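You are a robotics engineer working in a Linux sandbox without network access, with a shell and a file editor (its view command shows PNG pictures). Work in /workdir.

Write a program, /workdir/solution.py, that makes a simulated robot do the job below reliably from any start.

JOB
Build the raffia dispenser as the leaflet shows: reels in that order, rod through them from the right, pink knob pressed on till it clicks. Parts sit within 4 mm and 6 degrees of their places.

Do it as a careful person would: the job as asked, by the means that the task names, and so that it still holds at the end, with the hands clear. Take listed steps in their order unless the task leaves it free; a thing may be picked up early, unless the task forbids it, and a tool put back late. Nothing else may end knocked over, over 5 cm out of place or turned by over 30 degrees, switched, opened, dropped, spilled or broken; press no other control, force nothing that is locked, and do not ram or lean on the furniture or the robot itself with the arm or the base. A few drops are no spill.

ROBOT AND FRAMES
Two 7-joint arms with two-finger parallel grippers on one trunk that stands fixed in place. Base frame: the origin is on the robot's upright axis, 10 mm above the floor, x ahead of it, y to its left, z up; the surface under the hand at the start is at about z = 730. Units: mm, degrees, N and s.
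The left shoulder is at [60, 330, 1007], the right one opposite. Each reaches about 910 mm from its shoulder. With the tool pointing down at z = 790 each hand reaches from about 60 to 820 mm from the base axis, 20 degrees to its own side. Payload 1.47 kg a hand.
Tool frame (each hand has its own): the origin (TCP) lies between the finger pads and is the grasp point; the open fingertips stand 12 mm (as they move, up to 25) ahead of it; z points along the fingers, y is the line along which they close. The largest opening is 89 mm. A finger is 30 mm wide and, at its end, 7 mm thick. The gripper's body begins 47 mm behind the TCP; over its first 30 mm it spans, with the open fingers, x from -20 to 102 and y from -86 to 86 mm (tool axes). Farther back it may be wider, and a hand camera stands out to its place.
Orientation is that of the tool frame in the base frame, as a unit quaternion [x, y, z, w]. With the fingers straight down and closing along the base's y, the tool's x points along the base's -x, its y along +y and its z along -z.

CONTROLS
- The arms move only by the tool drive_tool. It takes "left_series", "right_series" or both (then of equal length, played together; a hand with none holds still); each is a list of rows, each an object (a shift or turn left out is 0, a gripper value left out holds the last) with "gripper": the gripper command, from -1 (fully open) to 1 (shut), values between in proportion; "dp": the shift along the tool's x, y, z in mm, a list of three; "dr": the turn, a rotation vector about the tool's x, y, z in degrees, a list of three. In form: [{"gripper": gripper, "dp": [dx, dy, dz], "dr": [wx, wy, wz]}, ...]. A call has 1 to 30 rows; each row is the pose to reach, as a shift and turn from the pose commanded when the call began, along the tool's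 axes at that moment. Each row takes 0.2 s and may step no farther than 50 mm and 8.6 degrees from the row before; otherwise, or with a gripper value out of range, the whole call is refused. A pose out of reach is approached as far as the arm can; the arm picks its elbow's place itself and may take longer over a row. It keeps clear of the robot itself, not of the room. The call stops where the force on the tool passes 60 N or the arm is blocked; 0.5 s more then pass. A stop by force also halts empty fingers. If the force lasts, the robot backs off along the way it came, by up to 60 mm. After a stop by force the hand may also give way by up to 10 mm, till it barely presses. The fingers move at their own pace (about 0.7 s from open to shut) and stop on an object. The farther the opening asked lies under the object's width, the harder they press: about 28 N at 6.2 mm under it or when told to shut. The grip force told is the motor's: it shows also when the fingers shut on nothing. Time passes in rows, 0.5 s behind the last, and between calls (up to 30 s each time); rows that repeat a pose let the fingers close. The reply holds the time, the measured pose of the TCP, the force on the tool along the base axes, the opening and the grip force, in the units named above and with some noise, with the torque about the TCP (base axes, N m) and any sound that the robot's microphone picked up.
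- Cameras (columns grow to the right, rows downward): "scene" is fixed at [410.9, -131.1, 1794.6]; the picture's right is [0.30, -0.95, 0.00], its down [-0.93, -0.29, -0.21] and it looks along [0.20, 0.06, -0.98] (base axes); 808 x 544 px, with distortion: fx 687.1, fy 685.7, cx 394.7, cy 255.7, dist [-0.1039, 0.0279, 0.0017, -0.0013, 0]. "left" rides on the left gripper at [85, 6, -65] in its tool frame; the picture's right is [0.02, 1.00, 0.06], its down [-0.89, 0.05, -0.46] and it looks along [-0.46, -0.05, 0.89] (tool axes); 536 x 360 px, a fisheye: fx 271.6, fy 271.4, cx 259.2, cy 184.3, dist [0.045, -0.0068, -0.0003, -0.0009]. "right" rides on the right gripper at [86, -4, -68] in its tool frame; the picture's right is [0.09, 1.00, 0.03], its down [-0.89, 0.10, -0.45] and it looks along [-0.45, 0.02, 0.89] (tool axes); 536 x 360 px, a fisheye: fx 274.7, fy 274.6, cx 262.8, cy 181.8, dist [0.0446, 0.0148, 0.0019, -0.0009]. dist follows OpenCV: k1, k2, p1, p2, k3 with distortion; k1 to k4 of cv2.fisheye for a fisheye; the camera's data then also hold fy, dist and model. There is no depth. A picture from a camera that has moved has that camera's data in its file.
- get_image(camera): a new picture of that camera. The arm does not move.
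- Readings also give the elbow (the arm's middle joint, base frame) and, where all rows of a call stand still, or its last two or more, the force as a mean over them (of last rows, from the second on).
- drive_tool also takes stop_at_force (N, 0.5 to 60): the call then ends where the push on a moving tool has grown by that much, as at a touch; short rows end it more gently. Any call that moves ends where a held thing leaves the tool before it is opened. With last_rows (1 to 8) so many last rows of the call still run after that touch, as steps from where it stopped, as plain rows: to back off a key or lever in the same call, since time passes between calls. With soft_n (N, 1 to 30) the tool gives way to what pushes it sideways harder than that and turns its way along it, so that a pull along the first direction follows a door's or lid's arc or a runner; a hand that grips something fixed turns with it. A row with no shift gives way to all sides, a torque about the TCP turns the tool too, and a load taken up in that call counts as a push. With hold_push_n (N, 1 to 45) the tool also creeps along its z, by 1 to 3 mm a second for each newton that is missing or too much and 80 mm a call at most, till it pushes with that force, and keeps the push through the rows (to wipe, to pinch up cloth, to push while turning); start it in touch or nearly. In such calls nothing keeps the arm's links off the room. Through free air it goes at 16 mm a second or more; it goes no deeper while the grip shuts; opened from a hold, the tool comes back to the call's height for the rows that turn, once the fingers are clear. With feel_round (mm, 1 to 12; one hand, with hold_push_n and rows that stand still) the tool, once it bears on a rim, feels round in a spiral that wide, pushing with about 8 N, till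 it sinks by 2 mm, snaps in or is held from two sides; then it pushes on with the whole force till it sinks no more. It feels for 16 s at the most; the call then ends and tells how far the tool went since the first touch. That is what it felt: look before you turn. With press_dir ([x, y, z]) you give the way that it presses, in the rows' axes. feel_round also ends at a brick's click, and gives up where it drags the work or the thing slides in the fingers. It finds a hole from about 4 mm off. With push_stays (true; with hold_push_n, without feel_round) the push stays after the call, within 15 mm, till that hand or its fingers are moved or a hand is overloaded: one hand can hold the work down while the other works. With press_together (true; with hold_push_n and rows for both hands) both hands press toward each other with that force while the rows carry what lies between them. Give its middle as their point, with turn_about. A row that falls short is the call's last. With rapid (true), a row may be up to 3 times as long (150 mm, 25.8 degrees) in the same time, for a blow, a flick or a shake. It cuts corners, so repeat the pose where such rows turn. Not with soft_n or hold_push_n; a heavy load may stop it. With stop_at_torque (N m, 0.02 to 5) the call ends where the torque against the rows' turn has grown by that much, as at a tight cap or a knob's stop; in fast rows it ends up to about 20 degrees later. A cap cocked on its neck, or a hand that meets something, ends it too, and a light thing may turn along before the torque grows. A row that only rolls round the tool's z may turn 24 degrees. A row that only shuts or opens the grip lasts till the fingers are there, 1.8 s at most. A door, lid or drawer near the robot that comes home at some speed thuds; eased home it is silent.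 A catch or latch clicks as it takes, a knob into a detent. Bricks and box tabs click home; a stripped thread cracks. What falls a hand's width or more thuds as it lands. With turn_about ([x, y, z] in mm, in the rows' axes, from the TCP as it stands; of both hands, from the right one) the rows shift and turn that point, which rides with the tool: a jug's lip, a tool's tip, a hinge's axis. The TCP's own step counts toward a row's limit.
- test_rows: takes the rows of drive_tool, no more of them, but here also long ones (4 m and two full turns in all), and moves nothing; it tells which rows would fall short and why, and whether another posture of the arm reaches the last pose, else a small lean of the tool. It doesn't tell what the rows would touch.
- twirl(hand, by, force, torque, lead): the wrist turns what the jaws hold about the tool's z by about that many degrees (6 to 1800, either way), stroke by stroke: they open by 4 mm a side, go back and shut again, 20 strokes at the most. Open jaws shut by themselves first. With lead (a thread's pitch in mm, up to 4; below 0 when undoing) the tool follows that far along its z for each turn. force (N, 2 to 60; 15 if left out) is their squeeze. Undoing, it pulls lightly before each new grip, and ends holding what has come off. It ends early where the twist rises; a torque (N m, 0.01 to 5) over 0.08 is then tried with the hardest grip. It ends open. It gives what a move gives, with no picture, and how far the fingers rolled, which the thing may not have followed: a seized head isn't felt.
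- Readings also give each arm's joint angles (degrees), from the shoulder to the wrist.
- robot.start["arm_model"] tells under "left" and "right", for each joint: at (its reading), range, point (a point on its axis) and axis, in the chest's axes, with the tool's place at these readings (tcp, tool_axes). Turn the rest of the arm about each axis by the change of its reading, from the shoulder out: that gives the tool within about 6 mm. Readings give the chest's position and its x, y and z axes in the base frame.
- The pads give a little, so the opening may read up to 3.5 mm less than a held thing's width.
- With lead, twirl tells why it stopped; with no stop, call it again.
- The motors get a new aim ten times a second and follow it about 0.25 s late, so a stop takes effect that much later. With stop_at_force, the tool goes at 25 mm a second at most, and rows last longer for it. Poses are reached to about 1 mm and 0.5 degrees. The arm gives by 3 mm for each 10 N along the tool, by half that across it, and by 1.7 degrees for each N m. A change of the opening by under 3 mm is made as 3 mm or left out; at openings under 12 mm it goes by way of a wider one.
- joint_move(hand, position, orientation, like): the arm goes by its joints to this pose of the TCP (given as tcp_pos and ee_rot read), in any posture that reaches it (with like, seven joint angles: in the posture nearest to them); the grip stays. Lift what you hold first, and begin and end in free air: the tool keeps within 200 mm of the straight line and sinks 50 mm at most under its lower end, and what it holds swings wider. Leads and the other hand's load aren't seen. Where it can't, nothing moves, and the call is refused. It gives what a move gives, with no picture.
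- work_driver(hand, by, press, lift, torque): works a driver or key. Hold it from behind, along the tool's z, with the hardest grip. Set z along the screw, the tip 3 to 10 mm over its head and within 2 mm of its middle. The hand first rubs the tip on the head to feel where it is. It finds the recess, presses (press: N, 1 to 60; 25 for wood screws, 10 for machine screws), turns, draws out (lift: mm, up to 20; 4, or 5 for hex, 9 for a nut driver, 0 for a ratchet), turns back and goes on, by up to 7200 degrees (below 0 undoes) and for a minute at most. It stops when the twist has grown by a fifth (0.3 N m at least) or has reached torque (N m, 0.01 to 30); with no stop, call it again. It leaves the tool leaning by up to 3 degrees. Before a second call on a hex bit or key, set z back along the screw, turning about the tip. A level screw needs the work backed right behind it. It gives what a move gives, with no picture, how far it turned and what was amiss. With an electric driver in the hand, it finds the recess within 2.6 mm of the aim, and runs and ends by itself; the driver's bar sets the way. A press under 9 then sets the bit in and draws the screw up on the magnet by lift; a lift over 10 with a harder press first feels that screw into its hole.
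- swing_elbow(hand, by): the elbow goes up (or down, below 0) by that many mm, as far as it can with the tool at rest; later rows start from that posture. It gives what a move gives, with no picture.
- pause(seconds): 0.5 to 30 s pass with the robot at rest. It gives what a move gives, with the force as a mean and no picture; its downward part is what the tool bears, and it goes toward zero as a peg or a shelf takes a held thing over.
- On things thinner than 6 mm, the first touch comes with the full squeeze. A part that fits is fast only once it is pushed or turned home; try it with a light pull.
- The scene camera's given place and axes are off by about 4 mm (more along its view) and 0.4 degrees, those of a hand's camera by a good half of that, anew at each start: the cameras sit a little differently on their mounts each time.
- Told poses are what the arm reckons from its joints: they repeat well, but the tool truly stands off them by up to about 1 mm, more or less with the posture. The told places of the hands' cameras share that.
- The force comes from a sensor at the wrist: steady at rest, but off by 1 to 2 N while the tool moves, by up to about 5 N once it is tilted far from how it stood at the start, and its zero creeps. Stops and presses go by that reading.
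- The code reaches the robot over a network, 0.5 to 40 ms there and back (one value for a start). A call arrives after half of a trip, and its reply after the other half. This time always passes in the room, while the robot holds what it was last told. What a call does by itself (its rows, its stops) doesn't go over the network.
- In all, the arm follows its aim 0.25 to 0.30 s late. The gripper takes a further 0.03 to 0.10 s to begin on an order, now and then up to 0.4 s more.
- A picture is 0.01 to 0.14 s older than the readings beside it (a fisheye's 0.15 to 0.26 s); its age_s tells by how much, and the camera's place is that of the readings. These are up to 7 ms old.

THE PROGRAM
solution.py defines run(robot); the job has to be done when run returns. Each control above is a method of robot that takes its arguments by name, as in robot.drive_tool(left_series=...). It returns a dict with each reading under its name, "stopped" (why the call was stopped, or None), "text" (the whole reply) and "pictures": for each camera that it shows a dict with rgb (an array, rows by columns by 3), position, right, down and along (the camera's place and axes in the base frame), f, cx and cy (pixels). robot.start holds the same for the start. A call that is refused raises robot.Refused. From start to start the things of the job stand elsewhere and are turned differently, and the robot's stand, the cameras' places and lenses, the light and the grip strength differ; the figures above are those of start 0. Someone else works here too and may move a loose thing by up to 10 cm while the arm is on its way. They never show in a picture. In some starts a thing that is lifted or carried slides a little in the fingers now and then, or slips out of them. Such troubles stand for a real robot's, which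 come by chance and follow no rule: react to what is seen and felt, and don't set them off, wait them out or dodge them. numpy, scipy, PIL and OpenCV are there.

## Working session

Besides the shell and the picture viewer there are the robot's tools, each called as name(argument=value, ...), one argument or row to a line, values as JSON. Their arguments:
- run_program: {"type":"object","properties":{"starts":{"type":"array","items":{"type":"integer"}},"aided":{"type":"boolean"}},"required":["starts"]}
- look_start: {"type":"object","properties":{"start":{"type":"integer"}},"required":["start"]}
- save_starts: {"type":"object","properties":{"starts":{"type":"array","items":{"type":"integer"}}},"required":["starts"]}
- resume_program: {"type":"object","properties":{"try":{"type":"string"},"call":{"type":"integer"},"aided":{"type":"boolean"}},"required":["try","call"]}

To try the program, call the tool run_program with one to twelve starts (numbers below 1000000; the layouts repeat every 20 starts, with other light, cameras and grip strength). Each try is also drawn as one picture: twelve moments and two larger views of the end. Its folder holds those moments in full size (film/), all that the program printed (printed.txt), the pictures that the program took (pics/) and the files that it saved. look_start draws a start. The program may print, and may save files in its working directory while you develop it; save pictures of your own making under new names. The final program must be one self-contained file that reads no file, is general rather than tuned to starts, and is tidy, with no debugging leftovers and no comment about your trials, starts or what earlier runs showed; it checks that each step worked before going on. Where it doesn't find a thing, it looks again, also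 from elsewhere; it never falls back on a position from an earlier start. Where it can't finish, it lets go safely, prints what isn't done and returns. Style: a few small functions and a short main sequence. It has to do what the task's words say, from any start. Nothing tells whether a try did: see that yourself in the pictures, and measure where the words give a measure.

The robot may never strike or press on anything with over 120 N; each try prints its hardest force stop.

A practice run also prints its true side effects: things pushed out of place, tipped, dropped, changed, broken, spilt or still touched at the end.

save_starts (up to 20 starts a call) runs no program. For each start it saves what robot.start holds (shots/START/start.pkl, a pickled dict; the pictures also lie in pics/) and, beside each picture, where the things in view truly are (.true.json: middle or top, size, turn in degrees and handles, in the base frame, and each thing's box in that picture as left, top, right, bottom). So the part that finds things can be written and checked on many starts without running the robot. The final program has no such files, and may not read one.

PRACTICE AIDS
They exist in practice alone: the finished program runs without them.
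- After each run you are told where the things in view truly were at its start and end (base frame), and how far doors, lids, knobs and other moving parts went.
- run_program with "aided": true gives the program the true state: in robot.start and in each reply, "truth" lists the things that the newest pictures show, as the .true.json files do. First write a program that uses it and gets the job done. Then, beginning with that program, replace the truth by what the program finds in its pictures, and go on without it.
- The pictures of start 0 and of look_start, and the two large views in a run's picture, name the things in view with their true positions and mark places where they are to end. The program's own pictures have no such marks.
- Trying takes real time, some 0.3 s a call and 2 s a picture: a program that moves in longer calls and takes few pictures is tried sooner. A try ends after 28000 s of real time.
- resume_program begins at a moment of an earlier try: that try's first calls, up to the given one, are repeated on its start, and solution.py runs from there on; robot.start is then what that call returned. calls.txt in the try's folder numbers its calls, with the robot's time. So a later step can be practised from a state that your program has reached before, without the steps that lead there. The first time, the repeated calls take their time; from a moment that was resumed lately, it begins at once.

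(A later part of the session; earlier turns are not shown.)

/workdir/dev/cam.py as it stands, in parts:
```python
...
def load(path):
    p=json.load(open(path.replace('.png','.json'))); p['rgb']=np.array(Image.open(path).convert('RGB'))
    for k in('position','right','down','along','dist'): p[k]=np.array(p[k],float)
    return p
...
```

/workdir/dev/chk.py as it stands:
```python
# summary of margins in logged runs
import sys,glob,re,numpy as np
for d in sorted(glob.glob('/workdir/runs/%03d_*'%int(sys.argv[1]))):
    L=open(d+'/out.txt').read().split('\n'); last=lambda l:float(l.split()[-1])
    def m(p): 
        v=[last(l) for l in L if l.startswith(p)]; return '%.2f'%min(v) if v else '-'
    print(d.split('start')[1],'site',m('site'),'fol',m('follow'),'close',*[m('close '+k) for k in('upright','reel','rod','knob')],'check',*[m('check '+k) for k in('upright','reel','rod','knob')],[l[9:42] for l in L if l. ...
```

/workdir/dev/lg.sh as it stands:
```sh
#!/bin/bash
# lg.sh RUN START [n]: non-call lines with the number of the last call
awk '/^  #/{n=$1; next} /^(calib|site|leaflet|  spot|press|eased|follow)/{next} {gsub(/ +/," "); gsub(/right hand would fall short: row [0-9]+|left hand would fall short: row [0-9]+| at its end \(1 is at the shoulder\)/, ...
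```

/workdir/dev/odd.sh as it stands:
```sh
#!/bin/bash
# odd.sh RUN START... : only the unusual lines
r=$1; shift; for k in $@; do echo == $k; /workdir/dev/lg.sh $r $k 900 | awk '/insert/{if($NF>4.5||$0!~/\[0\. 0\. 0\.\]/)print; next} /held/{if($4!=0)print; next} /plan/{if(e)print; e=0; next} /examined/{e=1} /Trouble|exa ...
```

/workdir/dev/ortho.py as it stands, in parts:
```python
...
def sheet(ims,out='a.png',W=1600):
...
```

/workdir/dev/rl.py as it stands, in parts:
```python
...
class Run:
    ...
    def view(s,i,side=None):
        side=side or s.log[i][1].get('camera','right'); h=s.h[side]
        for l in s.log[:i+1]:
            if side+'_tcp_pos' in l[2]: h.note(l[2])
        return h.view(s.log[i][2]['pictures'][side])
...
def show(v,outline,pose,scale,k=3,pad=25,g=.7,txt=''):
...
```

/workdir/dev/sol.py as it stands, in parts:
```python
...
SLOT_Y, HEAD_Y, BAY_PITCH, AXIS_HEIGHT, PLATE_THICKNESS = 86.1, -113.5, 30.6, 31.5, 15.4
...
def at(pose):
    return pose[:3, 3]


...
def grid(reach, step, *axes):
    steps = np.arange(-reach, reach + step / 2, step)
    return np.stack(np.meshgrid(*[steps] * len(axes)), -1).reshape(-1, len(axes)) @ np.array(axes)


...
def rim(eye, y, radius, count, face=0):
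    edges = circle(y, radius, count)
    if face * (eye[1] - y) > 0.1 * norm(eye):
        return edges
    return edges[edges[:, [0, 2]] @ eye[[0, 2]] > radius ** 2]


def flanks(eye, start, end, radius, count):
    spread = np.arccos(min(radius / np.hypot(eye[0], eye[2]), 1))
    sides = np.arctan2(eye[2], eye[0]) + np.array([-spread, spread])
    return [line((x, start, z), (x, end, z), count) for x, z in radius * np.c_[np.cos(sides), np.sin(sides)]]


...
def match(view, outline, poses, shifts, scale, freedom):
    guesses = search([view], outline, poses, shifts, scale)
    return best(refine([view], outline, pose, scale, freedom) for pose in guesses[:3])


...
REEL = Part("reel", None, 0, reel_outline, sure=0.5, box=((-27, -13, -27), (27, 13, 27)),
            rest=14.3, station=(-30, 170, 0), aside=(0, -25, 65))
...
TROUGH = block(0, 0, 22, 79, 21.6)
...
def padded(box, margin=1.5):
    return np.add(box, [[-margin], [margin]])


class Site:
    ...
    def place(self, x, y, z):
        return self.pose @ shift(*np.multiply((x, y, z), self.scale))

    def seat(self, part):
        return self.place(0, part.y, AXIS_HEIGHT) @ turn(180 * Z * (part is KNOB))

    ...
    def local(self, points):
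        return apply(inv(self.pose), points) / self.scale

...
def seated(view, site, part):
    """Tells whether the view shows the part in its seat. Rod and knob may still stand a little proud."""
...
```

run_program(
  starts=[210,211,212,213,214,215,216,217,218,219,220,200],
  aided=true,
)

```text
start 210: the program ran to its end; ended at 473 s after 350 calls; force stops 0; side effects: none; picture: runs/030_start210/film.png
truly, at the start (base frame, mm): dispenser upright middle [468.0, 7.0, 795.0], turned -179.0 degrees; dispenser upright middle [466.0, 77.0, 795.0], turned -179.0 degrees; red raffia reel middle [308.0, 50.0, 784.0], turned -165.0 degrees; yellow raffia reel middle [311.0, -63.0, 784.0], turned -165.0 degrees; green raffia reel middle [305.0, 162.0, 784.0], turned -165.0 degrees; blue raffia reel middle [309.0, -6.0, 784.0], turned -165.0 degrees; purple raffia reel middle [307.0, 106.0, 784.0], turned -165.0 degrees; dispenser rod middle [320.0, -430.0, 775.0], turned -41.0 degrees; end knob middle [312.0, -117.0, 770.0], turned -89.0 degrees; dispenser base middle [430.0, -181.0, 774.0], turned -89.0 degrees; raffia dispenser project board middle [393.0, -182.0, 760.0], turned -89.0 degrees; raffia dispenser leaflet middle [679.0, -68.0, 881.0], turned -90.0 degrees; yellow t-shirt middle [521.0, 377.0, 783.0], its own corners (two of the hem, then the upper outer ends) [[461.0, 351.0, 749.0], [511.0, 400.0, 749.0], [627.0, 369.0, 749.0], [546.0, 339.0, 749.0]], the middle of its top edge [537.0, 356.0, 825.0], 17% lying open
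truly, at the end (base frame, mm): dispenser upright middle [428.0, -100.0, 795.0], turned -178.0 degrees; dispenser upright middle [433.0, -260.0, 795.0], turned -178.0 degrees; red raffia reel middle [428.0, -122.0, 799.0], turned -178.0 degrees; yellow raffia reel middle [429.0, -151.0, 799.0], turned -178.0 degrees; green raffia reel middle [430.0, -179.0, 799.0], turned 2.0 degrees; blue raffia reel middle [431.0, -208.0, 799.0], turned -177.0 degrees; purple raffia reel middle [432.0, -236.0, 799.0], turned 1.0 degrees; dispenser rod middle [430.0, -184.0, 799.0], turned -178.0 degrees; end knob middle [427.0, -82.0, 799.0], turned -178.0 degrees; dispenser base middle [430.0, -180.0, 774.0], turned -88.0 degrees; raffia dispenser project board middle [393.0, -182.0, 760.0], turned -89.0 degrees; raffia dispenser leaflet middle [679.0, -68.0, 881.0], turned -90.0 degrees; yellow t-shirt middle [521.0, 377.0, 783.0], its own corners (two of the hem, then the upper outer ends) [[461.0, 351.0, 749.0], [511.0, 400.0, 749.0], [627.0, 369.0, 749.0], [546.0, 339.0, 749.0]], the middle of its top edge [537.0, 356.0, 825.0], 17% lying open
Trouble with the pink knob: it slipped out of the fingers.

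start 211: the program ran to its end; ended at 369 s after 278 calls; force stops 0; side effects: none; picture: runs/030_start211/film.png
truly, at the start (base frame, mm): dispenser upright middle [528.0, -99.0, 781.0], turned 174.0 degrees; dispenser upright middle [535.0, -26.0, 781.0], turned 174.0 degrees; red raffia reel middle [369.0, -33.0, 770.0], turned -178.0 degrees; yellow raffia reel middle [357.0, -149.0, 770.0], turned -178.0 degrees; green raffia reel middle [381.0, 82.0, 770.0], turned -178.0 degrees; blue raffia reel middle [363.0, -91.0, 770.0], turned -178.0 degrees; purple raffia reel middle [375.0, 25.0, 770.0], turned -178.0 degrees; dispenser rod middle [316.0, -527.0, 760.0], turned -91.0 degrees; end knob middle [351.0, -205.0, 755.0], turned -96.0 degrees; yellow t-shirt middle [624.0, 256.0, 767.0], its own corners (two of the hem, then the upper outer ends) [[562.0, 237.0, 733.0], [617.0, 279.0, 733.0], [728.0, 234.0, 733.0], [644.0, 214.0, 733.0]], the middle of its top edge [638.0, 232.0, 809.0], 17% lying open; dispenser base middle [464.0, -287.0, 758.0], turned -96.0 degrees; raffia dispenser project board middle [425.0, -283.0, 744.0], turned -96.0 degrees; raffia dispenser leaflet middle [738.0, -405.0, 864.0], turned -101.0 degrees
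truly, at the end (base frame, mm): dispenser upright middle [473.0, -204.0, 781.0], turned 174.0 degrees; dispenser upright middle [455.0, -369.0, 781.0], turned 174.0 degrees; red raffia reel middle [470.0, -227.0, 785.0], turned 174.0 degrees; yellow raffia reel middle [467.0, -257.0, 785.0], turned 174.0 degrees; green raffia reel middle [464.0, -286.0, 785.0], turned -6.0 degrees; blue raffia reel middle [461.0, -316.0, 785.0], turned 175.0 degrees; purple raffia reel middle [458.0, -345.0, 785.0], turned -6.0 degrees; dispenser rod middle [464.0, -290.0, 785.0], turned -6.0 degrees; end knob middle [475.0, -185.0, 785.0], turned 173.0 degrees; dispenser base middle [464.0, -286.0, 758.0], turned -96.0 degrees; raffia dispenser project board middle [425.0, -283.0, 744.0], turned -96.0 degrees; yellow t-shirt middle [624.0, 256.0, 767.0], its own corners (two of the hem, then the upper outer ends) [[562.0, 237.0, 733.0], [617.0, 279.0, 733.0], [728.0, 234.0, 733.0], [644.0, 214.0, 733.0]], the middle of its top edge [638.0, 232.0, 809.0], 17% lying open; raffia dispenser leaflet middle [738.0, -405.0, 864.0], turned -101.0 degrees

start 212: the program ran to its end; ended at 542 s after 372 calls; force stops 0; side effects: none; picture: runs/030_start212/film.png
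truly, at the start (base frame, mm): dispenser upright middle [690.0, 22.0, 797.0], turned -177.0 degrees; dispenser upright middle [686.0, 95.0, 797.0], turned -177.0 degrees; red raffia reel middle [523.0, 62.0, 786.0], turned -174.0 degrees; yellow raffia reel middle [529.0, -54.0, 786.0], turned -175.0 degrees; green raffia reel middle [517.0, 175.0, 786.0], turned 85.0 degrees; blue raffia reel middle [526.0, 4.0, 786.0], turned -175.0 degrees; purple raffia reel middle [520.0, 120.0, 786.0], turned -171.0 degrees; dispenser rod middle [549.0, -435.0, 776.0], turned -35.0 degrees; end knob middle [532.0, -110.0, 771.0], turned -90.0 degrees; raffia dispenser project board middle [618.0, -176.0, 761.0], turned -87.0 degrees; dispenser base middle [657.0, -174.0, 775.0], turned -87.0 degrees
truly, at the end (base frame, mm): dispenser upright middle [653.0, -90.0, 797.0], turned -177.0 degrees; dispenser upright middle [661.0, -257.0, 797.0], turned -177.0 degrees; red raffia reel middle [654.0, -115.0, 801.0], turned -171.0 degrees; yellow raffia reel middle [655.0, -145.0, 801.0], turned -171.0 degrees; green raffia reel middle [657.0, -173.0, 801.0], turned -171.0 degrees; blue raffia reel middle [659.0, -204.0, 801.0], turned 3.0 degrees; purple raffia reel middle [660.0, -233.0, 801.0], turned -171.0 degrees; dispenser rod middle [657.0, -177.0, 801.0], turned -177.0 degrees; end knob middle [651.0, -72.0, 801.0], turned 3.0 degrees; dispenser base middle [657.0, -174.0, 775.0], turned -87.0 degrees; raffia dispenser project board middle [618.0, -176.0, 761.0], turned -87.0 degrees; yellow t-shirt middle [730.0, 387.0, 783.0], its own corners (two of the hem, then the upper outer ends) [[671.0, 359.0, 749.0], [719.0, 409.0, 749.0], [836.0, 382.0, 749.0], [756.0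, 349.0, 749.0]], the middle of its top edge [747.0, 366.0, 825.0], 17% lying open; raffia dispenser leaflet middle [939.0, -199.0, 881.0], turned -103.0 degrees
Trouble with the pink knob: the fingers missed it.

start 213: the program ran to its end; ended at 425 s after 305 calls; force stops 0; side effects: none; picture: runs/030_start213/film.png
truly, at the start (base frame, mm): dispenser upright middle [575.0, 10.0, 782.0], turned 178.0 degrees; dispenser upright middle [578.0, 84.0, 782.0], turned 178.0 degrees; red raffia reel middle [408.0, 66.0, 771.0], turned -171.0 degrees; yellow raffia reel middle [403.0, -53.0, 771.0], turned -173.0 degrees; green raffia reel middle [413.0, 186.0, 771.0], turned -168.0 degrees; blue raffia reel middle [405.0, 6.0, 771.0], turned 88.0 degrees; purple raffia reel middle [410.0, 126.0, 771.0], turned -170.0 degrees; dispenser rod middle [387.0, -444.0, 761.0], turned -51.0 degrees; end knob middle [401.0, -111.0, 756.0], turned -90.0 degrees; dispenser base middle [522.0, -188.0, 759.0], turned -92.0 degrees; raffia dispenser project board middle [482.0, -186.0, 745.0], turned -92.0 degrees; raffia dispenser leaflet middle [814.0, -225.0, 865.0], turned -94.0 degrees; yellow t-shirt middle [646.0, 364.0, 767.0], its own corners (two of the hem, then the upper outer ends) [[585.0, 342.0, 733.0], [637.0, 387.0, 733.0], [751.0, 349.0, 733.0], [669.0, 324.0, 733.0]], the middle of its top edge [661.0, 342.0, 809.0], 17% lying open
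truly, at the end (base frame, mm): dispenser upright middle [526.0, -101.0, 782.0], turned 178.0 degrees; dispenser upright middle [519.0, -272.0, 782.0], turned 178.0 degrees; red raffia reel middle [525.0, -126.0, 787.0], turned -2.0 degrees; yellow raffia reel middle [524.0, -156.0, 787.0], turned -2.0 degrees; green raffia reel middle [522.0, -187.0, 787.0], turned -2.0 degrees; blue raffia reel middle [521.0, -217.0, 787.0], turned -2.0 degrees; purple raffia reel middle [520.0, -247.0, 787.0], turned -2.0 degrees; dispenser rod middle [522.0, -191.0, 787.0], turned 178.0 degrees; end knob middle [527.0, -82.0, 787.0], turned 176.0 degrees; dispenser base middle [522.0, -187.0, 759.0], turned -92.0 degrees; raffia dispenser project board middle [482.0, -186.0, 745.0], turned -92.0 degrees; yellow t-shirt middle [646.0, 364.0, 767.0], its own corners (two of the hem, then the upper outer ends) [[585.0, 342.0, 733.0], [637.0, 387.0, 733.0], [751.0, 349.0, 733.0], [669.0, 324.0, 733.0]], the middle of its top edge [661.0, 342.0, 809.0], 17% lying open; raffia dispenser leaflet middle [814.0, -225.0, 865.0], turned -94.0 degrees

start 214: the program ran to its end; ended at 409 s after 310 calls; force stops 0; side effects: none; picture: runs/030_start214/film.png
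truly, at the start (base frame, mm): dispenser upright middle [488.0, 67.0, 791.0], turned 177.0 degrees; dispenser upright middle [491.0, 138.0, 791.0], turned 177.0 degrees; red raffia reel middle [327.0, 122.0, 780.0], turned -178.0 degrees; yellow raffia reel middle [322.0, 7.0, 780.0], turned 24.0 degrees; green raffia reel middle [332.0, 237.0, 780.0], turned -178.0 degrees; blue raffia reel middle [325.0, 64.0, 780.0], turned 89.0 degrees; purple raffia reel middle [330.0, 179.0, 780.0], turned -178.0 degrees; dispenser rod middle [305.0, -369.0, 770.0], turned -23.0 degrees; end knob middle [319.0, -49.0, 766.0], turned -94.0 degrees; dispenser base middle [436.0, -123.0, 769.0], turned -93.0 degrees; raffia dispenser project board middle [398.0, -121.0, 755.0], turned -93.0 degrees; raffia dispenser leaflet middle [704.0, -202.0, 875.0], turned -89.0 degrees; yellow t-shirt middle [564.0, 428.0, 778.0], its own corners (two of the hem, then the upper outer ends) [[503.0, 406.0, 744.0], [555.0, 451.0, 744.0], [669.0, 413.0, 744.0], [586.0, 388.0, 744.0]], the middle of its top edge [578.0, 406.0, 819.0], 17% lying open
truly, at the end (base frame, mm): dispenser upright middle [434.0, -205.0, 791.0], turned 178.0 degrees; dispenser upright middle [441.0, -40.0, 791.0], turned 178.0 degrees; red raffia reel middle [440.0, -64.0, 795.0], turned -178.0 degrees; yellow raffia reel middle [439.0, -93.0, 795.0], turned -177.0 degrees; green raffia reel middle [437.0, -124.0, 795.0], turned 178.0 degrees; blue raffia reel middle [436.0, -152.0, 795.0], turned -180.0 degrees; purple raffia reel middle [435.0, -181.0, 795.0], turned -176.0 degrees; dispenser rod middle [437.0, -127.0, 795.0], turned -2.0 degrees; end knob middle [442.0, -23.0, 795.0], turned 177.0 degrees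; dispenser base middle [437.0, -123.0, 769.0], turned -92.0 degrees; raffia dispenser project board middle [398.0, -121.0, 755.0], turned -93.0 degrees; yellow t-shirt middle [564.0, 428.0, 778.0], its own corners (two of the hem, then the upper outer ends) [[503.0, 406.0, 744.0], [555.0, 451.0, 744.0], [669.0, 413.0, 744.0], [586.0, 388.0, 744.0]], the middle of its top edge [578.0, 406.0, 819.0], 17% lying open; raffia dispenser leaflet middle [704.0, -202.0, 875.0], turned -89.0 degrees

start 215: the program ran to its end; ended at 420 s after 313 calls; force stops 0; side effects: none; picture: runs/030_start215/film.png
truly, at the start (base frame, mm): dispenser upright middle [517.0, -119.0, 781.0], turned 174.0 degrees; dispenser upright middle [523.0, -50.0, 781.0], turned 174.0 degrees; red raffia reel middle [364.0, -57.0, 771.0], turned -109.0 degrees; yellow raffia reel middle [353.0, -169.0, 771.0], turned 180.0 degrees; green raffia reel middle [374.0, 54.0, 771.0], turned -99.0 degrees; blue raffia reel middle [358.0, -113.0, 771.0], turned 179.0 degrees; purple raffia reel middle [369.0, -2.0, 771.0], turned 178.0 degrees; dispenser rod middle [318.0, -532.0, 761.0], turned -16.0 degrees; end knob middle [348.0, -222.0, 757.0], turned -94.0 degrees; dispenser base middle [457.0, -300.0, 760.0], turned -96.0 degrees; raffia dispenser project board middle [420.0, -297.0, 747.0], turned -96.0 degrees; yellow t-shirt middle [614.0, 244.0, 769.0], its own corners (two of the hem, then the upper outer ends) [[552.0, 225.0, 736.0], [607.0, 267.0, 736.0], [718.0, 222.0, 736.0], [635.0, 202.0, 735.0]], the middle of its top edge [628.0, 220.0, 811.0], 17% lying open; raffia dispenser leaflet middle [734.0, -382.0, 867.0], turned -91.0 degrees
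truly, at the end (base frame, mm): dispenser upright middle [465.0, -220.0, 781.0], turned 174.0 degrees; dispenser upright middle [450.0, -379.0, 781.0], turned 174.0 degrees; red raffia reel middle [463.0, -243.0, 786.0], turned 131.0 degrees; yellow raffia reel middle [461.0, -271.0, 786.0], turned 133.0 degrees; green raffia reel middle [458.0, -299.0, 786.0], turned -6.0 degrees; blue raffia reel middle [455.0, -328.0, 786.0], turned -6.0 degrees; purple raffia reel middle [452.0, -356.0, 786.0], turned -6.0 degrees; dispenser rod middle [457.0, -303.0, 785.0], turned 174.0 degrees; end knob middle [467.0, -202.0, 785.0], turned -6.0 degrees; dispenser base middle [458.0, -300.0, 760.0], turned -96.0 degrees; raffia dispenser project board middle [420.0, -296.0, 747.0], turned -96.0 degrees; yellow t-shirt middle [614.0, 244.0, 769.0], its own corners (two of the hem, then the upper outer ends) [[552.0, 225.0, 736.0], [607.0, 267.0, 736.0], [718.0, 222.0, 736.0], [635.0, 202.0, 735.0]], the middle of its top edge [628.0, 220.0, 811.0], 17% lying open; raffia dispenser leaflet middle [734.0, -382.0, 867.0], turned -91.0 degrees

start 216: the program ran to its end; ended at 381 s after 277 calls; force stops 0; side effects: none; picture: runs/030_start216/film.png
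truly, at the start (base frame, mm): dispenser upright middle [509.0, -38.0, 780.0], turned -175.0 degrees; dispenser upright middle [503.0, 37.0, 780.0], turned -175.0 degrees; red raffia reel middle [336.0, -2.0, 769.0], turned -172.0 degrees; yellow raffia reel middle [346.0, -122.0, 769.0], turned -173.0 degrees; green raffia reel middle [326.0, 117.0, 769.0], turned -170.0 degrees; blue raffia reel middle [341.0, -62.0, 769.0], turned -94.0 degrees; purple raffia reel middle [331.0, 57.0, 769.0], turned -172.0 degrees; dispenser rod middle [379.0, -512.0, 759.0], turned -54.0 degrees; end knob middle [351.0, -179.0, 754.0], turned -84.0 degrees; dispenser base middle [481.0, -240.0, 758.0], turned -85.0 degrees; raffia dispenser project board middle [441.0, -244.0, 743.0], turned -85.0 degrees; raffia dispenser leaflet middle [756.0, -206.0, 863.0], turned -84.0 degrees; yellow t-shirt middle [535.0, 323.0, 765.0], its own corners (two of the hem, then the upper outer ends) [[477.0, 293.0, 731.0], [524.0, 344.0, 731.0], [641.0, 321.0, 731.0], [562.0, 285.0, 731.0]], the middle of its top edge [552.0, 302.0, 807.0], 17% lying open
truly, at the end (base frame, mm): dispenser upright middle [475.0, -153.0, 780.0], turned -175.0 degrees; dispenser upright middle [488.0, -324.0, 780.0], turned -175.0 degrees; red raffia reel middle [476.0, -177.0, 785.0], turned -175.0 degrees; yellow raffia reel middle [479.0, -208.0, 785.0], turned -175.0 degrees; green raffia reel middle [481.0, -238.0, 785.0], turned -155.0 degrees; blue raffia reel middle [484.0, -269.0, 785.0], turned -159.0 degrees; purple raffia reel middle [486.0, -299.0, 785.0], turned -156.0 degrees; dispenser rod middle [482.0, -243.0, 785.0], turned 5.0 degrees; end knob middle [473.0, -135.0, 785.0], turned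 6.0 degrees; dispenser base middle [481.0, -239.0, 758.0], turned -85.0 degrees; raffia dispenser project board middle [441.0, -244.0, 743.0], turned -85.0 degrees; raffia dispenser leaflet middle [756.0, -206.0, 863.0], turned -84.0 degrees; yellow t-shirt middle [535.0, 323.0, 765.0], its own corners (two of the hem, then the upper outer ends) [[477.0, 293.0, 731.0], [524.0, 344.0, 731.0], [641.0, 321.0, 731.0], [562.0, 285.0, 731.0]], the middle of its top edge [552.0, 302.0, 807.0], 17% lying open

start 217: the program ran to its end; ended at 473 s after 349 calls; force stops 0; side effects: none; picture: runs/030_start217/film.png
truly, at the start (base frame, mm): dispenser upright middle [689.0, 13.0, 788.0], turned 173.0 degrees; dispenser upright middle [698.0, 86.0, 788.0], turned 173.0 degrees; red raffia reel middle [528.0, 82.0, 777.0], turned -178.0 degrees; yellow raffia reel middle [514.0, -36.0, 777.0], turned -178.0 degrees; green raffia reel middle [543.0, 200.0, 777.0], turned -178.0 degrees; blue raffia reel middle [521.0, 23.0, 777.0], turned -178.0 degrees; purple raffia reel middle [536.0, 141.0, 777.0], turned -178.0 degrees; dispenser rod middle [468.0, -421.0, 767.0], turned -90.0 degrees; end knob middle [508.0, -92.0, 762.0], turned -97.0 degrees; raffia dispenser project board middle [582.0, -173.0, 751.0], turned -97.0 degrees; dispenser base middle [621.0, -178.0, 765.0], turned -97.0 degrees
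truly, at the end (base frame, mm): dispenser upright middle [632.0, -92.0, 788.0], turned 173.0 degrees; dispenser upright middle [611.0, -260.0, 788.0], turned 173.0 degrees; red raffia reel middle [629.0, -116.0, 792.0], turned -7.0 degrees; yellow raffia reel middle [626.0, -146.0, 792.0], turned 173.0 degrees; green raffia reel middle [622.0, -176.0, 793.0], turned 173.0 degrees; blue raffia reel middle [618.0, -206.0, 792.0], turned -7.0 degrees; purple raffia reel middle [615.0, -236.0, 792.0], turned -7.0 degrees; dispenser rod middle [621.0, -180.0, 792.0], turned 173.0 degrees; end knob middle [635.0, -73.0, 792.0], turned 173.0 degrees; dispenser base middle [622.0, -176.0, 765.0], turned -97.0 degrees; raffia dispenser project board middle [582.0, -173.0, 751.0], turned -97.0 degrees; raffia dispenser leaflet middle [837.0, -291.0, 871.0], turned -97.0 degrees; yellow t-shirt middle [789.0, 363.0, 773.0], its own corners (two of the hem, then the upper outer ends) [[726.0, 345.0, 740.0], [782.0, 386.0, 739.0], [893.0, 339.0, 740.0], [808.0, 321.0, 739.0]], the middle of its top edge [802.0, 339.0, 815.0], 17% lying open
Trouble with the pink knob: it slipped out of the fingers.

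start 218: the program ran to its end; ended at 421 s after 303 calls; force stops 0; side effects: none; picture: runs/030_start218/film.png
truly, at the start (base frame, mm): dispenser upright middle [522.0, -11.0, 799.0], turned -177.0 degrees; dispenser upright middle [518.0, 63.0, 799.0], turned -177.0 degrees; red raffia reel middle [352.0, 33.0, 788.0], turned 3.0 degrees; yellow raffia reel middle [359.0, -89.0, 788.0], turned 1.0 degrees; green raffia reel middle [346.0, 147.0, 788.0], turned 2.0 degrees; blue raffia reel middle [355.0, -30.0, 788.0], turned 2.0 degrees; purple raffia reel middle [349.0, 88.0, 788.0], turned 1.0 degrees; dispenser rod middle [380.0, -475.0, 778.0], turned -27.0 degrees; end knob middle [362.0, -146.0, 773.0], turned -82.0 degrees; dispenser base middle [489.0, -210.0, 777.0], turned -87.0 degrees; yellow t-shirt middle [560.0, 351.0, 785.0], its own corners (two of the hem, then the upper outer ends) [[501.0, 323.0, 751.0], [549.0, 373.0, 751.0], [666.0, 346.0, 751.0], [586.0, 313.0, 751.0]], the middle of its top edge [576.0, 330.0, 826.0], 17% lying open; raffia dispenser project board middle [449.0, -212.0, 762.0], turned -87.0 degrees; raffia dispenser leaflet middle [758.0, -105.0, 882.0], turned -98.0 degrees
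truly, at the end (base frame, mm): dispenser upright middle [493.0, -294.0, 799.0], turned -177.0 degrees; dispenser upright middle [484.0, -125.0, 799.0], turned -177.0 degrees; red raffia reel middle [485.0, -148.0, 804.0], turned -168.0 degrees; yellow raffia reel middle [487.0, -178.0, 804.0], turned 3.0 degrees; green raffia reel middle [489.0, -209.0, 804.0], turned 3.0 degrees; blue raffia reel middle [490.0, -239.0, 804.0], turned -168.0 degrees; purple raffia reel middle [492.0, -269.0, 804.0], turned -167.0 degrees; dispenser rod middle [489.0, -213.0, 804.0], turned -177.0 degrees; end knob middle [483.0, -106.0, 804.0], turned -177.0 degrees; dispenser base middle [489.0, -209.0, 777.0], turned -87.0 degrees; raffia dispenser project board middle [449.0, -212.0, 762.0], turned -87.0 degrees; raffia dispenser leaflet middle [758.0, -105.0, 882.0], turned -98.0 degrees; yellow t-shirt middle [560.0, 351.0, 785.0], its own corners (two of the hem, then the upper outer ends) [[501.0, 323.0, 751.0], [549.0, 373.0, 751.0], [666.0, 346.0, 751.0], [586.0, 313.0, 751.0]], the middle of its top edge [576.0, 330.0, 826.0], 17% lying open

start 219: the program ran to its end; ended at 424 s after 315 calls; force stops 0; side effects: none; picture: runs/030_start219/film.png
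truly, at the start (base frame, mm): dispenser upright middle [667.0, 25.0, 799.0], turned -178.0 degrees; dispenser upright middle [665.0, 98.0, 799.0], turned -178.0 degrees; red raffia reel middle [500.0, 69.0, 788.0], turned -124.0 degrees; yellow raffia reel middle [503.0, -48.0, 788.0], turned -124.0 degrees; green raffia reel middle [497.0, 186.0, 788.0], turned -123.0 degrees; blue raffia reel middle [501.0, 11.0, 788.0], turned -124.0 degrees; purple raffia reel middle [498.0, 127.0, 788.0], turned -123.0 degrees; dispenser rod middle [514.0, -431.0, 778.0], turned -84.0 degrees; end knob middle [505.0, -104.0, 773.0], turned -88.0 degrees; raffia dispenser project board middle [589.0, -172.0, 762.0], turned -88.0 degrees; dispenser base middle [628.0, -171.0, 777.0], turned -88.0 degrees
truly, at the end (base frame, mm): dispenser upright middle [628.0, -86.0, 799.0], turned -179.0 degrees; dispenser upright middle [632.0, -253.0, 799.0], turned -178.0 degrees; red raffia reel middle [629.0, -109.0, 803.0], turned -172.0 degrees; yellow raffia reel middle [629.0, -140.0, 803.0], turned -172.0 degrees; green raffia reel middle [630.0, -169.0, 803.0], turned -172.0 degrees; blue raffia reel middle [631.0, -200.0, 803.0], turned -172.0 degrees; purple raffia reel middle [632.0, -229.0, 803.0], turned -172.0 degrees; dispenser rod middle [630.0, -174.0, 803.0], turned -179.0 degrees; end knob middle [627.0, -67.0, 803.0], turned -179.0 degrees; dispenser base middle [630.0, -170.0, 777.0], turned -88.0 degrees; raffia dispenser project board middle [590.0, -172.0, 762.0], turned -89.0 degrees; yellow t-shirt middle [715.0, 388.0, 785.0], its own corners (two of the hem, then the upper outer ends) [[656.0, 361.0, 751.0], [705.0, 410.0, 751.0], [821.0, 380.0, 751.0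], [741.0, 349.0, 751.0]], the middle of its top edge [732.0, 366.0, 827.0], 17% lying open; raffia dispenser leaflet middle [899.0, -242.0, 882.0], turned -91.0 degrees

start 220: the program ran to its end; ended at 439 s after 329 calls; force stops 0; side effects: none; picture: runs/030_start220/film.png
truly, at the start (base frame, mm): dispenser upright middle [727.0, 13.0, 778.0], turned 176.0 degrees; dispenser upright middle [732.0, 84.0, 778.0], turned 176.0 degrees; red raffia reel middle [570.0, 72.0, 767.0], turned -174.0 degrees; yellow raffia reel middle [562.0, -41.0, 767.0], turned -175.0 degrees; green raffia reel middle [578.0, 185.0, 767.0], turned -174.0 degrees; blue raffia reel middle [566.0, 15.0, 767.0], turned -174.0 degrees; purple raffia reel middle [574.0, 129.0, 767.0], turned -174.0 degrees; dispenser rod middle [535.0, -413.0, 758.0], turned -87.0 degrees; end knob middle [558.0, -96.0, 753.0], turned -94.0 degrees; raffia dispenser project board middle [633.0, -170.0, 743.0], turned -94.0 degrees; dispenser base middle [671.0, -173.0, 756.0], turned -94.0 degrees
truly, at the end (base frame, mm): dispenser upright middle [678.0, -92.0, 778.0], turned 176.0 degrees; dispenser upright middle [667.0, -254.0, 778.0], turned 176.0 degrees; red raffia reel middle [676.0, -114.0, 782.0], turned 176.0 degrees; yellow raffia reel middle [674.0, -143.0, 782.0], turned -4.0 degrees; green raffia reel middle [672.0, -172.0, 782.0], turned -4.0 degrees; blue raffia reel middle [670.0, -201.0, 782.0], turned -4.0 degrees; purple raffia reel middle [668.0, -230.0, 782.0], turned -4.0 degrees; dispenser rod middle [672.0, -177.0, 782.0], turned 176.0 degrees; end knob middle [679.0, -74.0, 782.0], turned 176.0 degrees; dispenser base middle [672.0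, -173.0, 756.0], turned -94.0 degrees; raffia dispenser project board middle [633.0, -170.0, 743.0], turned -94.0 degrees; raffia dispenser leaflet middle [929.0, -189.0, 863.0], turned -92.0 degrees; yellow t-shirt middle [814.0, 374.0, 765.0], its own corners (two of the hem, then the upper outer ends) [[753.0, 354.0, 732.0], [806.0, 398.0, 732.0], [919.0, 356.0, 732.0], [836.0, 334.0, 731.0]], the middle of its top edge [828.0, 352.0, 807.0], 17% lying open

start 200: the program ran to its end; ended at 425 s after 316 calls; force stops 0; side effects: none; picture: runs/030_start200/film.png
truly, at the start (base frame, mm): dispenser upright middle [727.0, 13.0, 778.0], turned 176.0 degrees; dispenser upright middle [732.0, 84.0, 778.0], turned 176.0 degrees; red raffia reel middle [570.0, 72.0, 767.0], turned -175.0 degrees; yellow raffia reel middle [562.0, -42.0, 767.0], turned -175.0 degrees; green raffia reel middle [578.0, 185.0, 767.0], turned -174.0 degrees; blue raffia reel middle [566.0, 15.0, 767.0], turned -175.0 degrees; purple raffia reel middle [574.0, 129.0, 767.0], turned -175.0 degrees; dispenser rod middle [535.0, -413.0, 758.0], turned -87.0 degrees; end knob middle [558.0, -96.0, 753.0], turned -94.0 degrees; raffia dispenser project board middle [633.0, -170.0, 743.0], turned -94.0 degrees; dispenser base middle [671.0, -173.0, 756.0], turned -94.0 degrees
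truly, at the end (base frame, mm): dispenser upright middle [679.0, -93.0, 778.0], turned 176.0 degrees; dispenser upright middle [667.0, -255.0, 778.0], turned 176.0 degrees; red raffia reel middle [677.0, -117.0, 782.0], turned -4.0 degrees; yellow raffia reel middle [675.0, -145.0, 782.0], turned -159.0 degrees; green raffia reel middle [673.0, -174.0, 782.0], turned -4.0 degrees; blue raffia reel middle [671.0, -203.0, 782.0], turned 176.0 degrees; purple raffia reel middle [668.0, -233.0, 783.0], turned -4.0 degrees; dispenser rod middle [672.0, -178.0, 782.0], turned -4.0 degrees; end knob middle [680.0, -75.0, 782.0], turned 175.0 degrees; dispenser base middle [673.0, -174.0, 756.0], turned -94.0 degrees; raffia dispenser project board middle [633.0, -170.0, 743.0], turned -94.0 degrees; raffia dispenser leaflet middle [929.0, -189.0, 863.0], turned -92.0 degrees; yellow t-shirt middle [814.0, 374.0, 765.0], its own corners (two of the hem, then the upper outer ends) [[753.0, 354.0, 732.0], [807.0, 397.0, 732.0], [919.0, 356.0, 732.0], [836.0, 333.0, 731.0]], the middle of its top edge [828.0, 351.0, 807.0], 17% lying open
```

```bash
cd /workdir/dev; python chk.py 30; ./odd.sh 30 210 211 212 213 214 215 216 217 218 219 220 200
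```

```text
200 site 0.93 fol 0.75 close 0.76 0.62 0.88 0.77 check 0.91 0.66 1.00 0.70 (0.14, 'rygbp'), (0.2, 'rygbp'),  press 26 snap 1
210 site 0.92 fol 0.67 close 0.88 0.73 0.96 0.77 check 0.92 0.52 0.95 0.29 (0.1, 'rygbp'), (0.16, 'rygbp'),  press 21 snap 1
211 site 0.88 fol 0.77 close 0.82 0.59 0.87 0.61 check 0.92 0.60 0.85 0.77 (0.11, 'rygbp'), (0.15, 'rygbp'), press 4 snap 1
212 site 0.92 fol 0.75 close 0.76 0.58 0.74 0.84 check 0.88 0.55 0.80 0.17 (0.17, 'rygbp'), (0.18, 'rygbp'), press 0 snap 1
213 site 0.93 fol 0.80 close 0.78 0.69 0.94 0.73 check 0.92 0.68 1.00 0.70 (0.08, 'rygbp'), (0.2, 'rygbp'),  press 17 snap 1
214 site 0.94 fol 0.75 close 0.81 0.65 0.99 0.82 check 0.95 0.72 0.95 0.77 (0.11, 'rygbp'), (0.12, 'rygbp'), press 22 snap 1
215 site 0.92 fol 0.73 close 0.84 0.61 0.90 0.77 check 0.92 0.67 0.85 0.75 (0.26, 'rygbp'), (0.28, 'rygbp'), press 20 snap 1
216 site 0.90 fol 0.79 close 0.75 0.67 0.97 0.84 check 0.87 0.74 0.87 0.82 (0.16, 'rygbp'), (0.2, 'rygbp'),  press 5 snap 1
217 site 0.90 fol 0.74 close 0.79 0.60 0.90 0.77 check 0.90 0.52 0.82 0.23 (0.17, 'rygbp'), (0.19, 'rygbp'), press 20 snap 1
218 site 0.96 fol 0.83 close 0.91 0.68 0.93 0.86 check 0.98 0.71 0.95 0.86 (0.26, 'rygbp'), (0.27, 'rygbp'), press 12 snap 1
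219 site 0.93 fol 0.83 close 0.81 0.67 0.91 0.80 check 0.87 0.71 0.85 0.75 (0.11, 'rygbp'), (0.18, 'rygbp'), press 27 snap 1
220 site 0.94 fol 0.81 close 0.86 0.71 0.70 0.75 check 0.85 0.54 0.90 0.77 (0.28, 'rygbp'), (0.3, 'rygbp'),  press 34 snap 1
== 210
#246 Trouble with the pink knob: .
#276 truth [-76. 137. -4.] tilt 90 err [-0.1 -0.1 -2.4]
#276 examined knob [-77.41 131.96 8. ] [-76.4 136.62 -6.65] [-0.99 0.14 -0. -0. 0.01 1. ] 0.77 3
#276 plan 0 [0 0] [0. 0.] [(1, 55), (0, 149)]
== 211
== 212
#90 held 2 [0.12 0.6 0.74] [ 0.18 -0.2 4.35] [ 1.52 0.01 -0.27]
#241 Trouble with the pink knob: the fingers missed it.
#271 truth [-126. 152. -3.] tilt 180 err [ 0.5 1.4 -2. ]
#271 examined knob [-128.21 146.8 8. ] [-125.78 153.09 -4.78] [ 0.01 -0.01 1. -0.89 -0.46 0. ] 0.9 3
#271 plan 8 [37 11] [3.37 2.38] [(44, -37), (45, 99)]
#304 truth [-39. 180. -3.] tilt 180 err [ 0.5 1.2 -1.9]
#304 examined knob [-40.51 177.81 8. ] [-38.87 181.5 -4.63] [ 0.01 0. 1. 0.6 -0.8 -0. ] 0.93 3
#304 plan 5 [37 0] [4.55 1. ] [(59, 58), (30, 125)]
#336 truth [-39. 280. -4.] tilt 90 err [ 0.5 0.9 -1.2]
#336 examined knob [-38.9 276.32 8. ] [-37.97 281.12 -5. ] [-0.03 1. -0.02 -0.01 0.02 1. ] 0.83 3
#336 plan 0 [0 2] [0. 0.07] [(1, -52), (6, 137)]
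== 213
== 214
== 215
#151  REFUSED joint_move it found no way there; nothing moved
#257 held knob 2 [0.49 0.5 0.74] [ 0.18 2.35 -1.35] [-0.31 -0. 0. ]
== 216
== 217
#246 Trouble with the pink knob: .
#276 truth [-87. 119. -3.] tilt 90 err [-0.1 0.3 -0.7]
#276 examined knob [-87.02 114.53 8. ] [-86.85 119.23 -4.08] [-1. 0.08 0. 0. 0.01 1. ] 0.77 3
#276 plan 0 [0 2] [0. 0.07] [(1, 36), (6, 128)]
== 218
== 219
#63 held 1 [0.56 0.92 0.93] [ -0.13 0.04 -16.6 ] [-0.01 0. 0.06]
== 220
== 200
#1  REFUSED joint_move it found no way there; nothing moved
```

```bash
cd /workdir; for d in runs/030_* runs/022_*; do echo -n "${d#*start}: "; grep "^check reel" $d/out.txt | awk '{printf "%s ",$NF}'; echo -n " | "; grep "^close reel" $d/out.txt | awk '{printf "%s ",$NF}'; echo; done; for k in 210 217 220 212; do dev/lg.sh 30 $k | grep "check reel" | awk '$NF<0.58'; done
```

```text
200: 0.75 0.75 0.66 0.72 0.77  | 0.66 0.67 0.64 0.62 0.67 
210: 0.52 0.69 0.74 0.79 0.88  | 0.73 0.74 0.74 0.76 0.77 
211: 0.7 0.75 0.6 0.72 0.75  | 0.69 0.62 0.66 0.59 0.67 
212: 0.67 0.75 0.55 0.78 0.78  | 0.64 0.58 0.68 0.64 0.65 
213: 0.76 0.68 0.78 0.74 0.71  | 0.72 0.71 0.69 0.73 0.69 
214: 0.73 0.76 0.72 0.8 0.75  | 0.67 0.67 0.73 0.71 0.65 
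215: 0.82 0.76 0.67 0.72 0.86  | 0.74 0.76 0.75 0.68 0.61 
216: 0.75 0.74 0.74 0.78 0.8  | 0.76 0.72 0.69 0.67 0.69 
217: 0.52 0.82 0.74 0.55 0.71  | 0.65 0.6 0.71 0.66 0.65 
218: 0.71 0.74 0.71 0.79 0.8  | 0.68 0.72 0.75 0.73 0.68 
219: 0.74 0.71 0.72 0.72 0.74  | 0.73 0.74 0.74 0.69 0.67 
220: 0.54 0.78 0.78 0.77 0.93  | 0.71 0.71 0.72 0.72 0.72 
101: 0.55 0.82 0.79 0.71 0.82  | 0.72 0.67 0.71 0.68 0.65 
103: 0.79 0.73 0.5 0.83 0.72 0.77  | 0.69 0.71 0.78 0.73 0.68 
104: 0.55 0.75 0.75 0.74 0.75  | 0.7 0.69 0.73 0.65 0.6 
106: 0.69 0.73 0.73 0.72 0.8  | 0.65 0.68 0.69 0.68 0.75 
108: 0.78 0.74 0.83 0.74 0.75  | 0.69 0.66 0.74 0.74 0.79 
112: 0.84 0.82 0.83 0.73 0.79  | 0.69 0.69 0.69 0.66 0.66 
113: 0.55 0.71 0.45 0.53 0.7 0.75 0.75  | 0.64 0.68 0.73 0.64 0.66 
94: 0.93 0.75 0.78 0.84 0.73  | 0.67 0.72 0.67 0.74 0.66 
96: 0.52 0.78 0.82 0.78 0.88  | 0.64 0.67 0.71 0.69 0.67 
97: 0.83 0.74 0.52 0.76 0.88  | 0.73 0.65 0.71 0.69 0.73 
#95 check reel [ 0.19 -0.52 -0.78] [ 0.83 -0. 0.03] 0.52
#95 check reel [-0.06 -0.18 -0.51] [ 0.71 -0. 0.03] 0.52
#173 check reel [-0.33 -0.59 -0.67] [ 0.78 -0. 0.04] 0.55
#101 check reel [ 0.13 -0.67 -0.59] [0.85 0. 0.05] 0.54
#148 check reel [ 0.11 -0.25 -0.48] [ 0.82 -0. -0.05] 0.55
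```

```bash
cd /workdir/dev; cat > t34.py <<'E'
from rl import *
ims=[]
for k,i,pk,c,y in (210,95,2,'red',2),(217,95,2,'red',2),(212,None,4,'green',0),(220,101,2,'red',2),(216,None,2,'red',2),(217,173,5,'blue',-1):
    r=Run(30,k); d=pickle.load(open(r.dir+'/%d.pkl'%(pk+1),'rb')); site=d[6]; site.fitted.pop(); r.h['right'].mount=d[0]
    i=int([l for l in open(r.dir+'/out.txt') if l.startswith('KEEP %d'%(pk+1))][0].split()[2])
    v=r.view(i); part=REEL._replace(colour=c,y=y*BAY_PITCH); seated(v,site,part)
    t=[t for t in r.log[i][2]['truth'] if t['name'].startswith(c+' raffia')][0]; print(k,i,site.local(t['centre'])-(0,part.y,AXIS_HEIGHT),t['tilt'],site.local(at(v.camera)))
    f=match(v,part.outline,[site.seat(part)],grid(1,.5,Y),site.scale,(1,1,1,1,0,1))
    ims.append(show(v,part.outline,f.pose,site.scale,k=4,pad=12,txt=str(k)))
sheet(ims,W=1500)
E
python t34.py
```

```text
check reel [ 0.19 -0.52 -0.78] [ 0.83 -0.    0.03] 0.52
210 95 [-0.46  0.42 -1.28] 90 [ -0.34 149.69 196.99]
check reel [-0.06 -0.18 -0.51] [ 0.71 -0.    0.03] 0.52
217 95 [-0.07  0.83  0.52] 90 [  3.3  155.11 204.44]
check reel [ 0.11 -0.25 -0.48] [ 0.82 -0.   -0.05] 0.55
212 148 [ 0.53  2.   -0.23] 90 [  2.73  91.75 197.36]
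check reel [ 0.13 -0.67 -0.59] [0.85 0.   0.05] 0.54
220 101 [-0.18 -0.81 -1.18] 90 [  6.4  154.62 193.05]
check reel [-0.16  0.15  0.7 ] [-0.76 -0.   -0.02] 0.75
216 95 [-1.41 -0.08 -0.28] 90 [  1.14 149.96 196.96]
check reel [-0.33 -0.59 -0.67] [ 0.78 -0.    0.04] 0.55
217 173 [ 0.14  0.02 -0.49] 90 [  2.84  63.56 204.86]
```

View /workdir/dev/a.png

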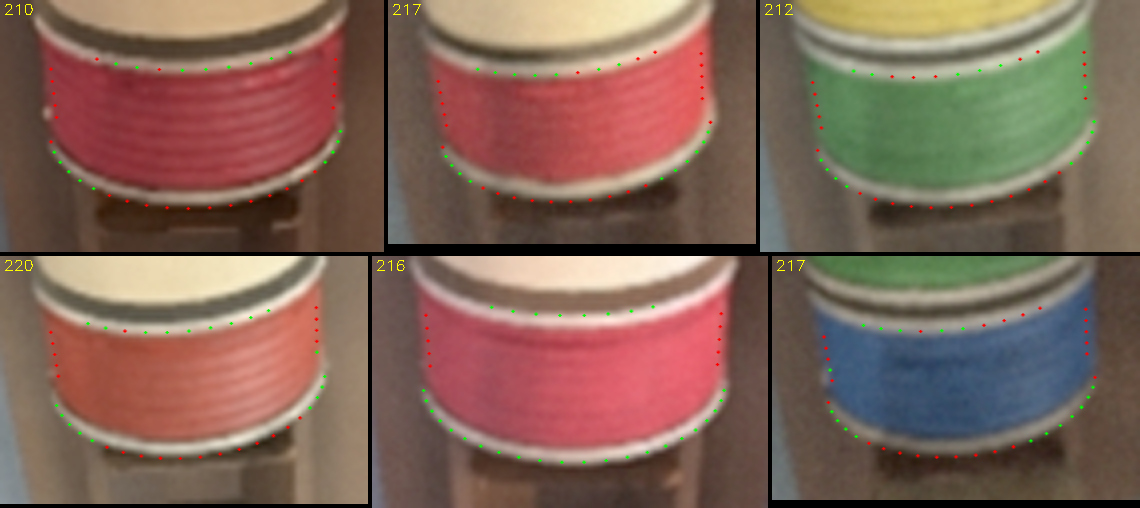

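```bash
cd /workdir/dev; cat > t35.py <<'E'
from rl import *
from multiprocessing import Pool
import re
def mk(rf,inner,yo=13.05):
    def o(eye):
        e=[rim(eye, side * yo, 26.85, 48, side) for side in (-1, 1)] + flanks(eye, -10, 10, rf, 8)
        if inner: e+=[rim(eye,np.sign(eye[1])*inner,26.85,48)]
        return e
    return o
V=[(25.3,0),(25.7,0),(26.1,0),(25.7,11.5),(25.7,11.0),(26.1,11.25)]
def job(a):
    r=Run(*a); out=[]; n=0; pk=0
    for l in open(r.dir+'/out.txt'):
        if l.startswith('  #'): n=int(l.split()[0][1:])
        if l.startswith('KEEP'): pk=int(l.split()[1])
        if l.startswith(('check reel','close reel')):
            d=pickle.load(open(r.dir+'/%d.pkl'%(pk+1),'rb')); site=d[6]; part=site.fitted.pop(); r.h['right'].mount=d[0]
            T=[t for t in r.log[n][2]['truth'] if t['name'].startswith(part.colour+' raffia')]
            if not T: continue
            t=np.array(T[0]['centre'],float); row=[]
            for var in V:
                v=r.view(n); o=mk(*var)
                if l.startswith('check'):
                    v.obstacles+=[(site.seat(p), padded(p.box) * site.scale) for p in site.fitted]+[(site.pose, TROUGH * site.scale)]
                    f=match(v,o,[site.seat(part)],grid(1,.5,Y),site.scale,(1,1,1,1,0,1)); kind=0 if norm(t-at(site.seat(part)))<8 else 2
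                else:
                    p=list(map(float,re.findall(r'-?\d+\.?\d*',l)))[:3]; f=match(v,o,[site.place(*p[:2],part.rest)],grid(12,1,X,Y),site.scale,(3,3,.5,0,0,3)); kind=1
                row.append([f.support,*(site.local(at(f.pose))-site.local(t))])
            out.append((kind,row))
    return out
with Pool(4) as p: R=sum(p.map(job,[(n,d.split('start')[1]) for n in(22,30) for d in glob.glob('/workdir/runs/%03d_*'%n)]),[])
for kind in 0,1,2:
    A=np.array([r for k,r in R if k==kind]); print(kind,len(A))
    for j,var in enumerate(V): print('  ',var,np.percentile(A[:,j,0],[0,10,50]),A[:,j,1:].mean(0),A[:,j,1:].std(0))
E
OMP_NUM_THREADS=1 python t35.py
```

```text
0 111
   (25.3, 0) [0.52 0.66 0.75] [0.21 0.53 0.89] [0.54 0.81 0.62]
   (25.7, 0) [0.57 0.73 0.93] [0.22 0.56 0.95] [0.53 0.82 0.63]
   (26.1, 0) [0.69 0.82 0.97] [0.23 0.47 0.81] [0.52 0.81 0.6 ]
   (25.7, 11.5) [0.67 0.82 0.93] [0.22 0.52 0.83] [0.52 0.68 0.54]
   (25.7, 11.0) [0.81 0.89 0.96] [0.22 0.75 1.11] [0.53 0.62 0.48]
   (26.1, 11.25) [0.9  0.93 0.98] [0.23 0.56 0.86] [0.52 0.64 0.48]
1 110
   (25.3, 0) [0.6  0.64 0.69] [ 0.33  0.16 -0.34] [0.47 0.58 0.5 ]
   (25.7, 0) [0.61 0.73 0.78] [ 0.32  0.19 -0.29] [0.46 0.58 0.5 ]
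   (26.1, 0) [0.72 0.79 0.84] [ 0.28  0.17 -0.34] [0.46 0.58 0.5 ]
   (25.7, 11.5) [0.49 0.77 0.82] [ 0.33  0.14 -0.23] [0.47 0.59 0.48]
   (25.7, 11.0) [0.73 0.78 0.82] [ 0.34  0.25 -0.29] [0.46 0.57 0.49]
   (26.1, 11.25) [0.76 0.82 0.87] [ 0.29  0.17 -0.3 ] [0.46 0.58 0.49]
2 2
   (25.3, 0) [0.29 0.31 0.41] [ 124.81 -356.91   15.78] [0.69 0.88 0.43]
   (25.7, 0) [0.25 0.27 0.36] [ 124.99 -356.41   15.96] [0.51 0.34 0.43]
   (26.1, 0) [0.25 0.28 0.42] [ 125.23 -356.37   16.24] [0.4  0.4  0.26]
   (25.7, 11.5) [0.23 0.25 0.33] [ 124.98 -357.11   15.81] [0.48 0.98 0.34]
   (25.7, 11.0) [0.26 0.28 0.36] [ 124.96 -356.87   15.93] [0.49 0.83 0.27]
   (26.1, 11.25) [0.28 0.3  0.39] [ 125.18 -356.73   16.11] [0.32 0.76 0.13]
```

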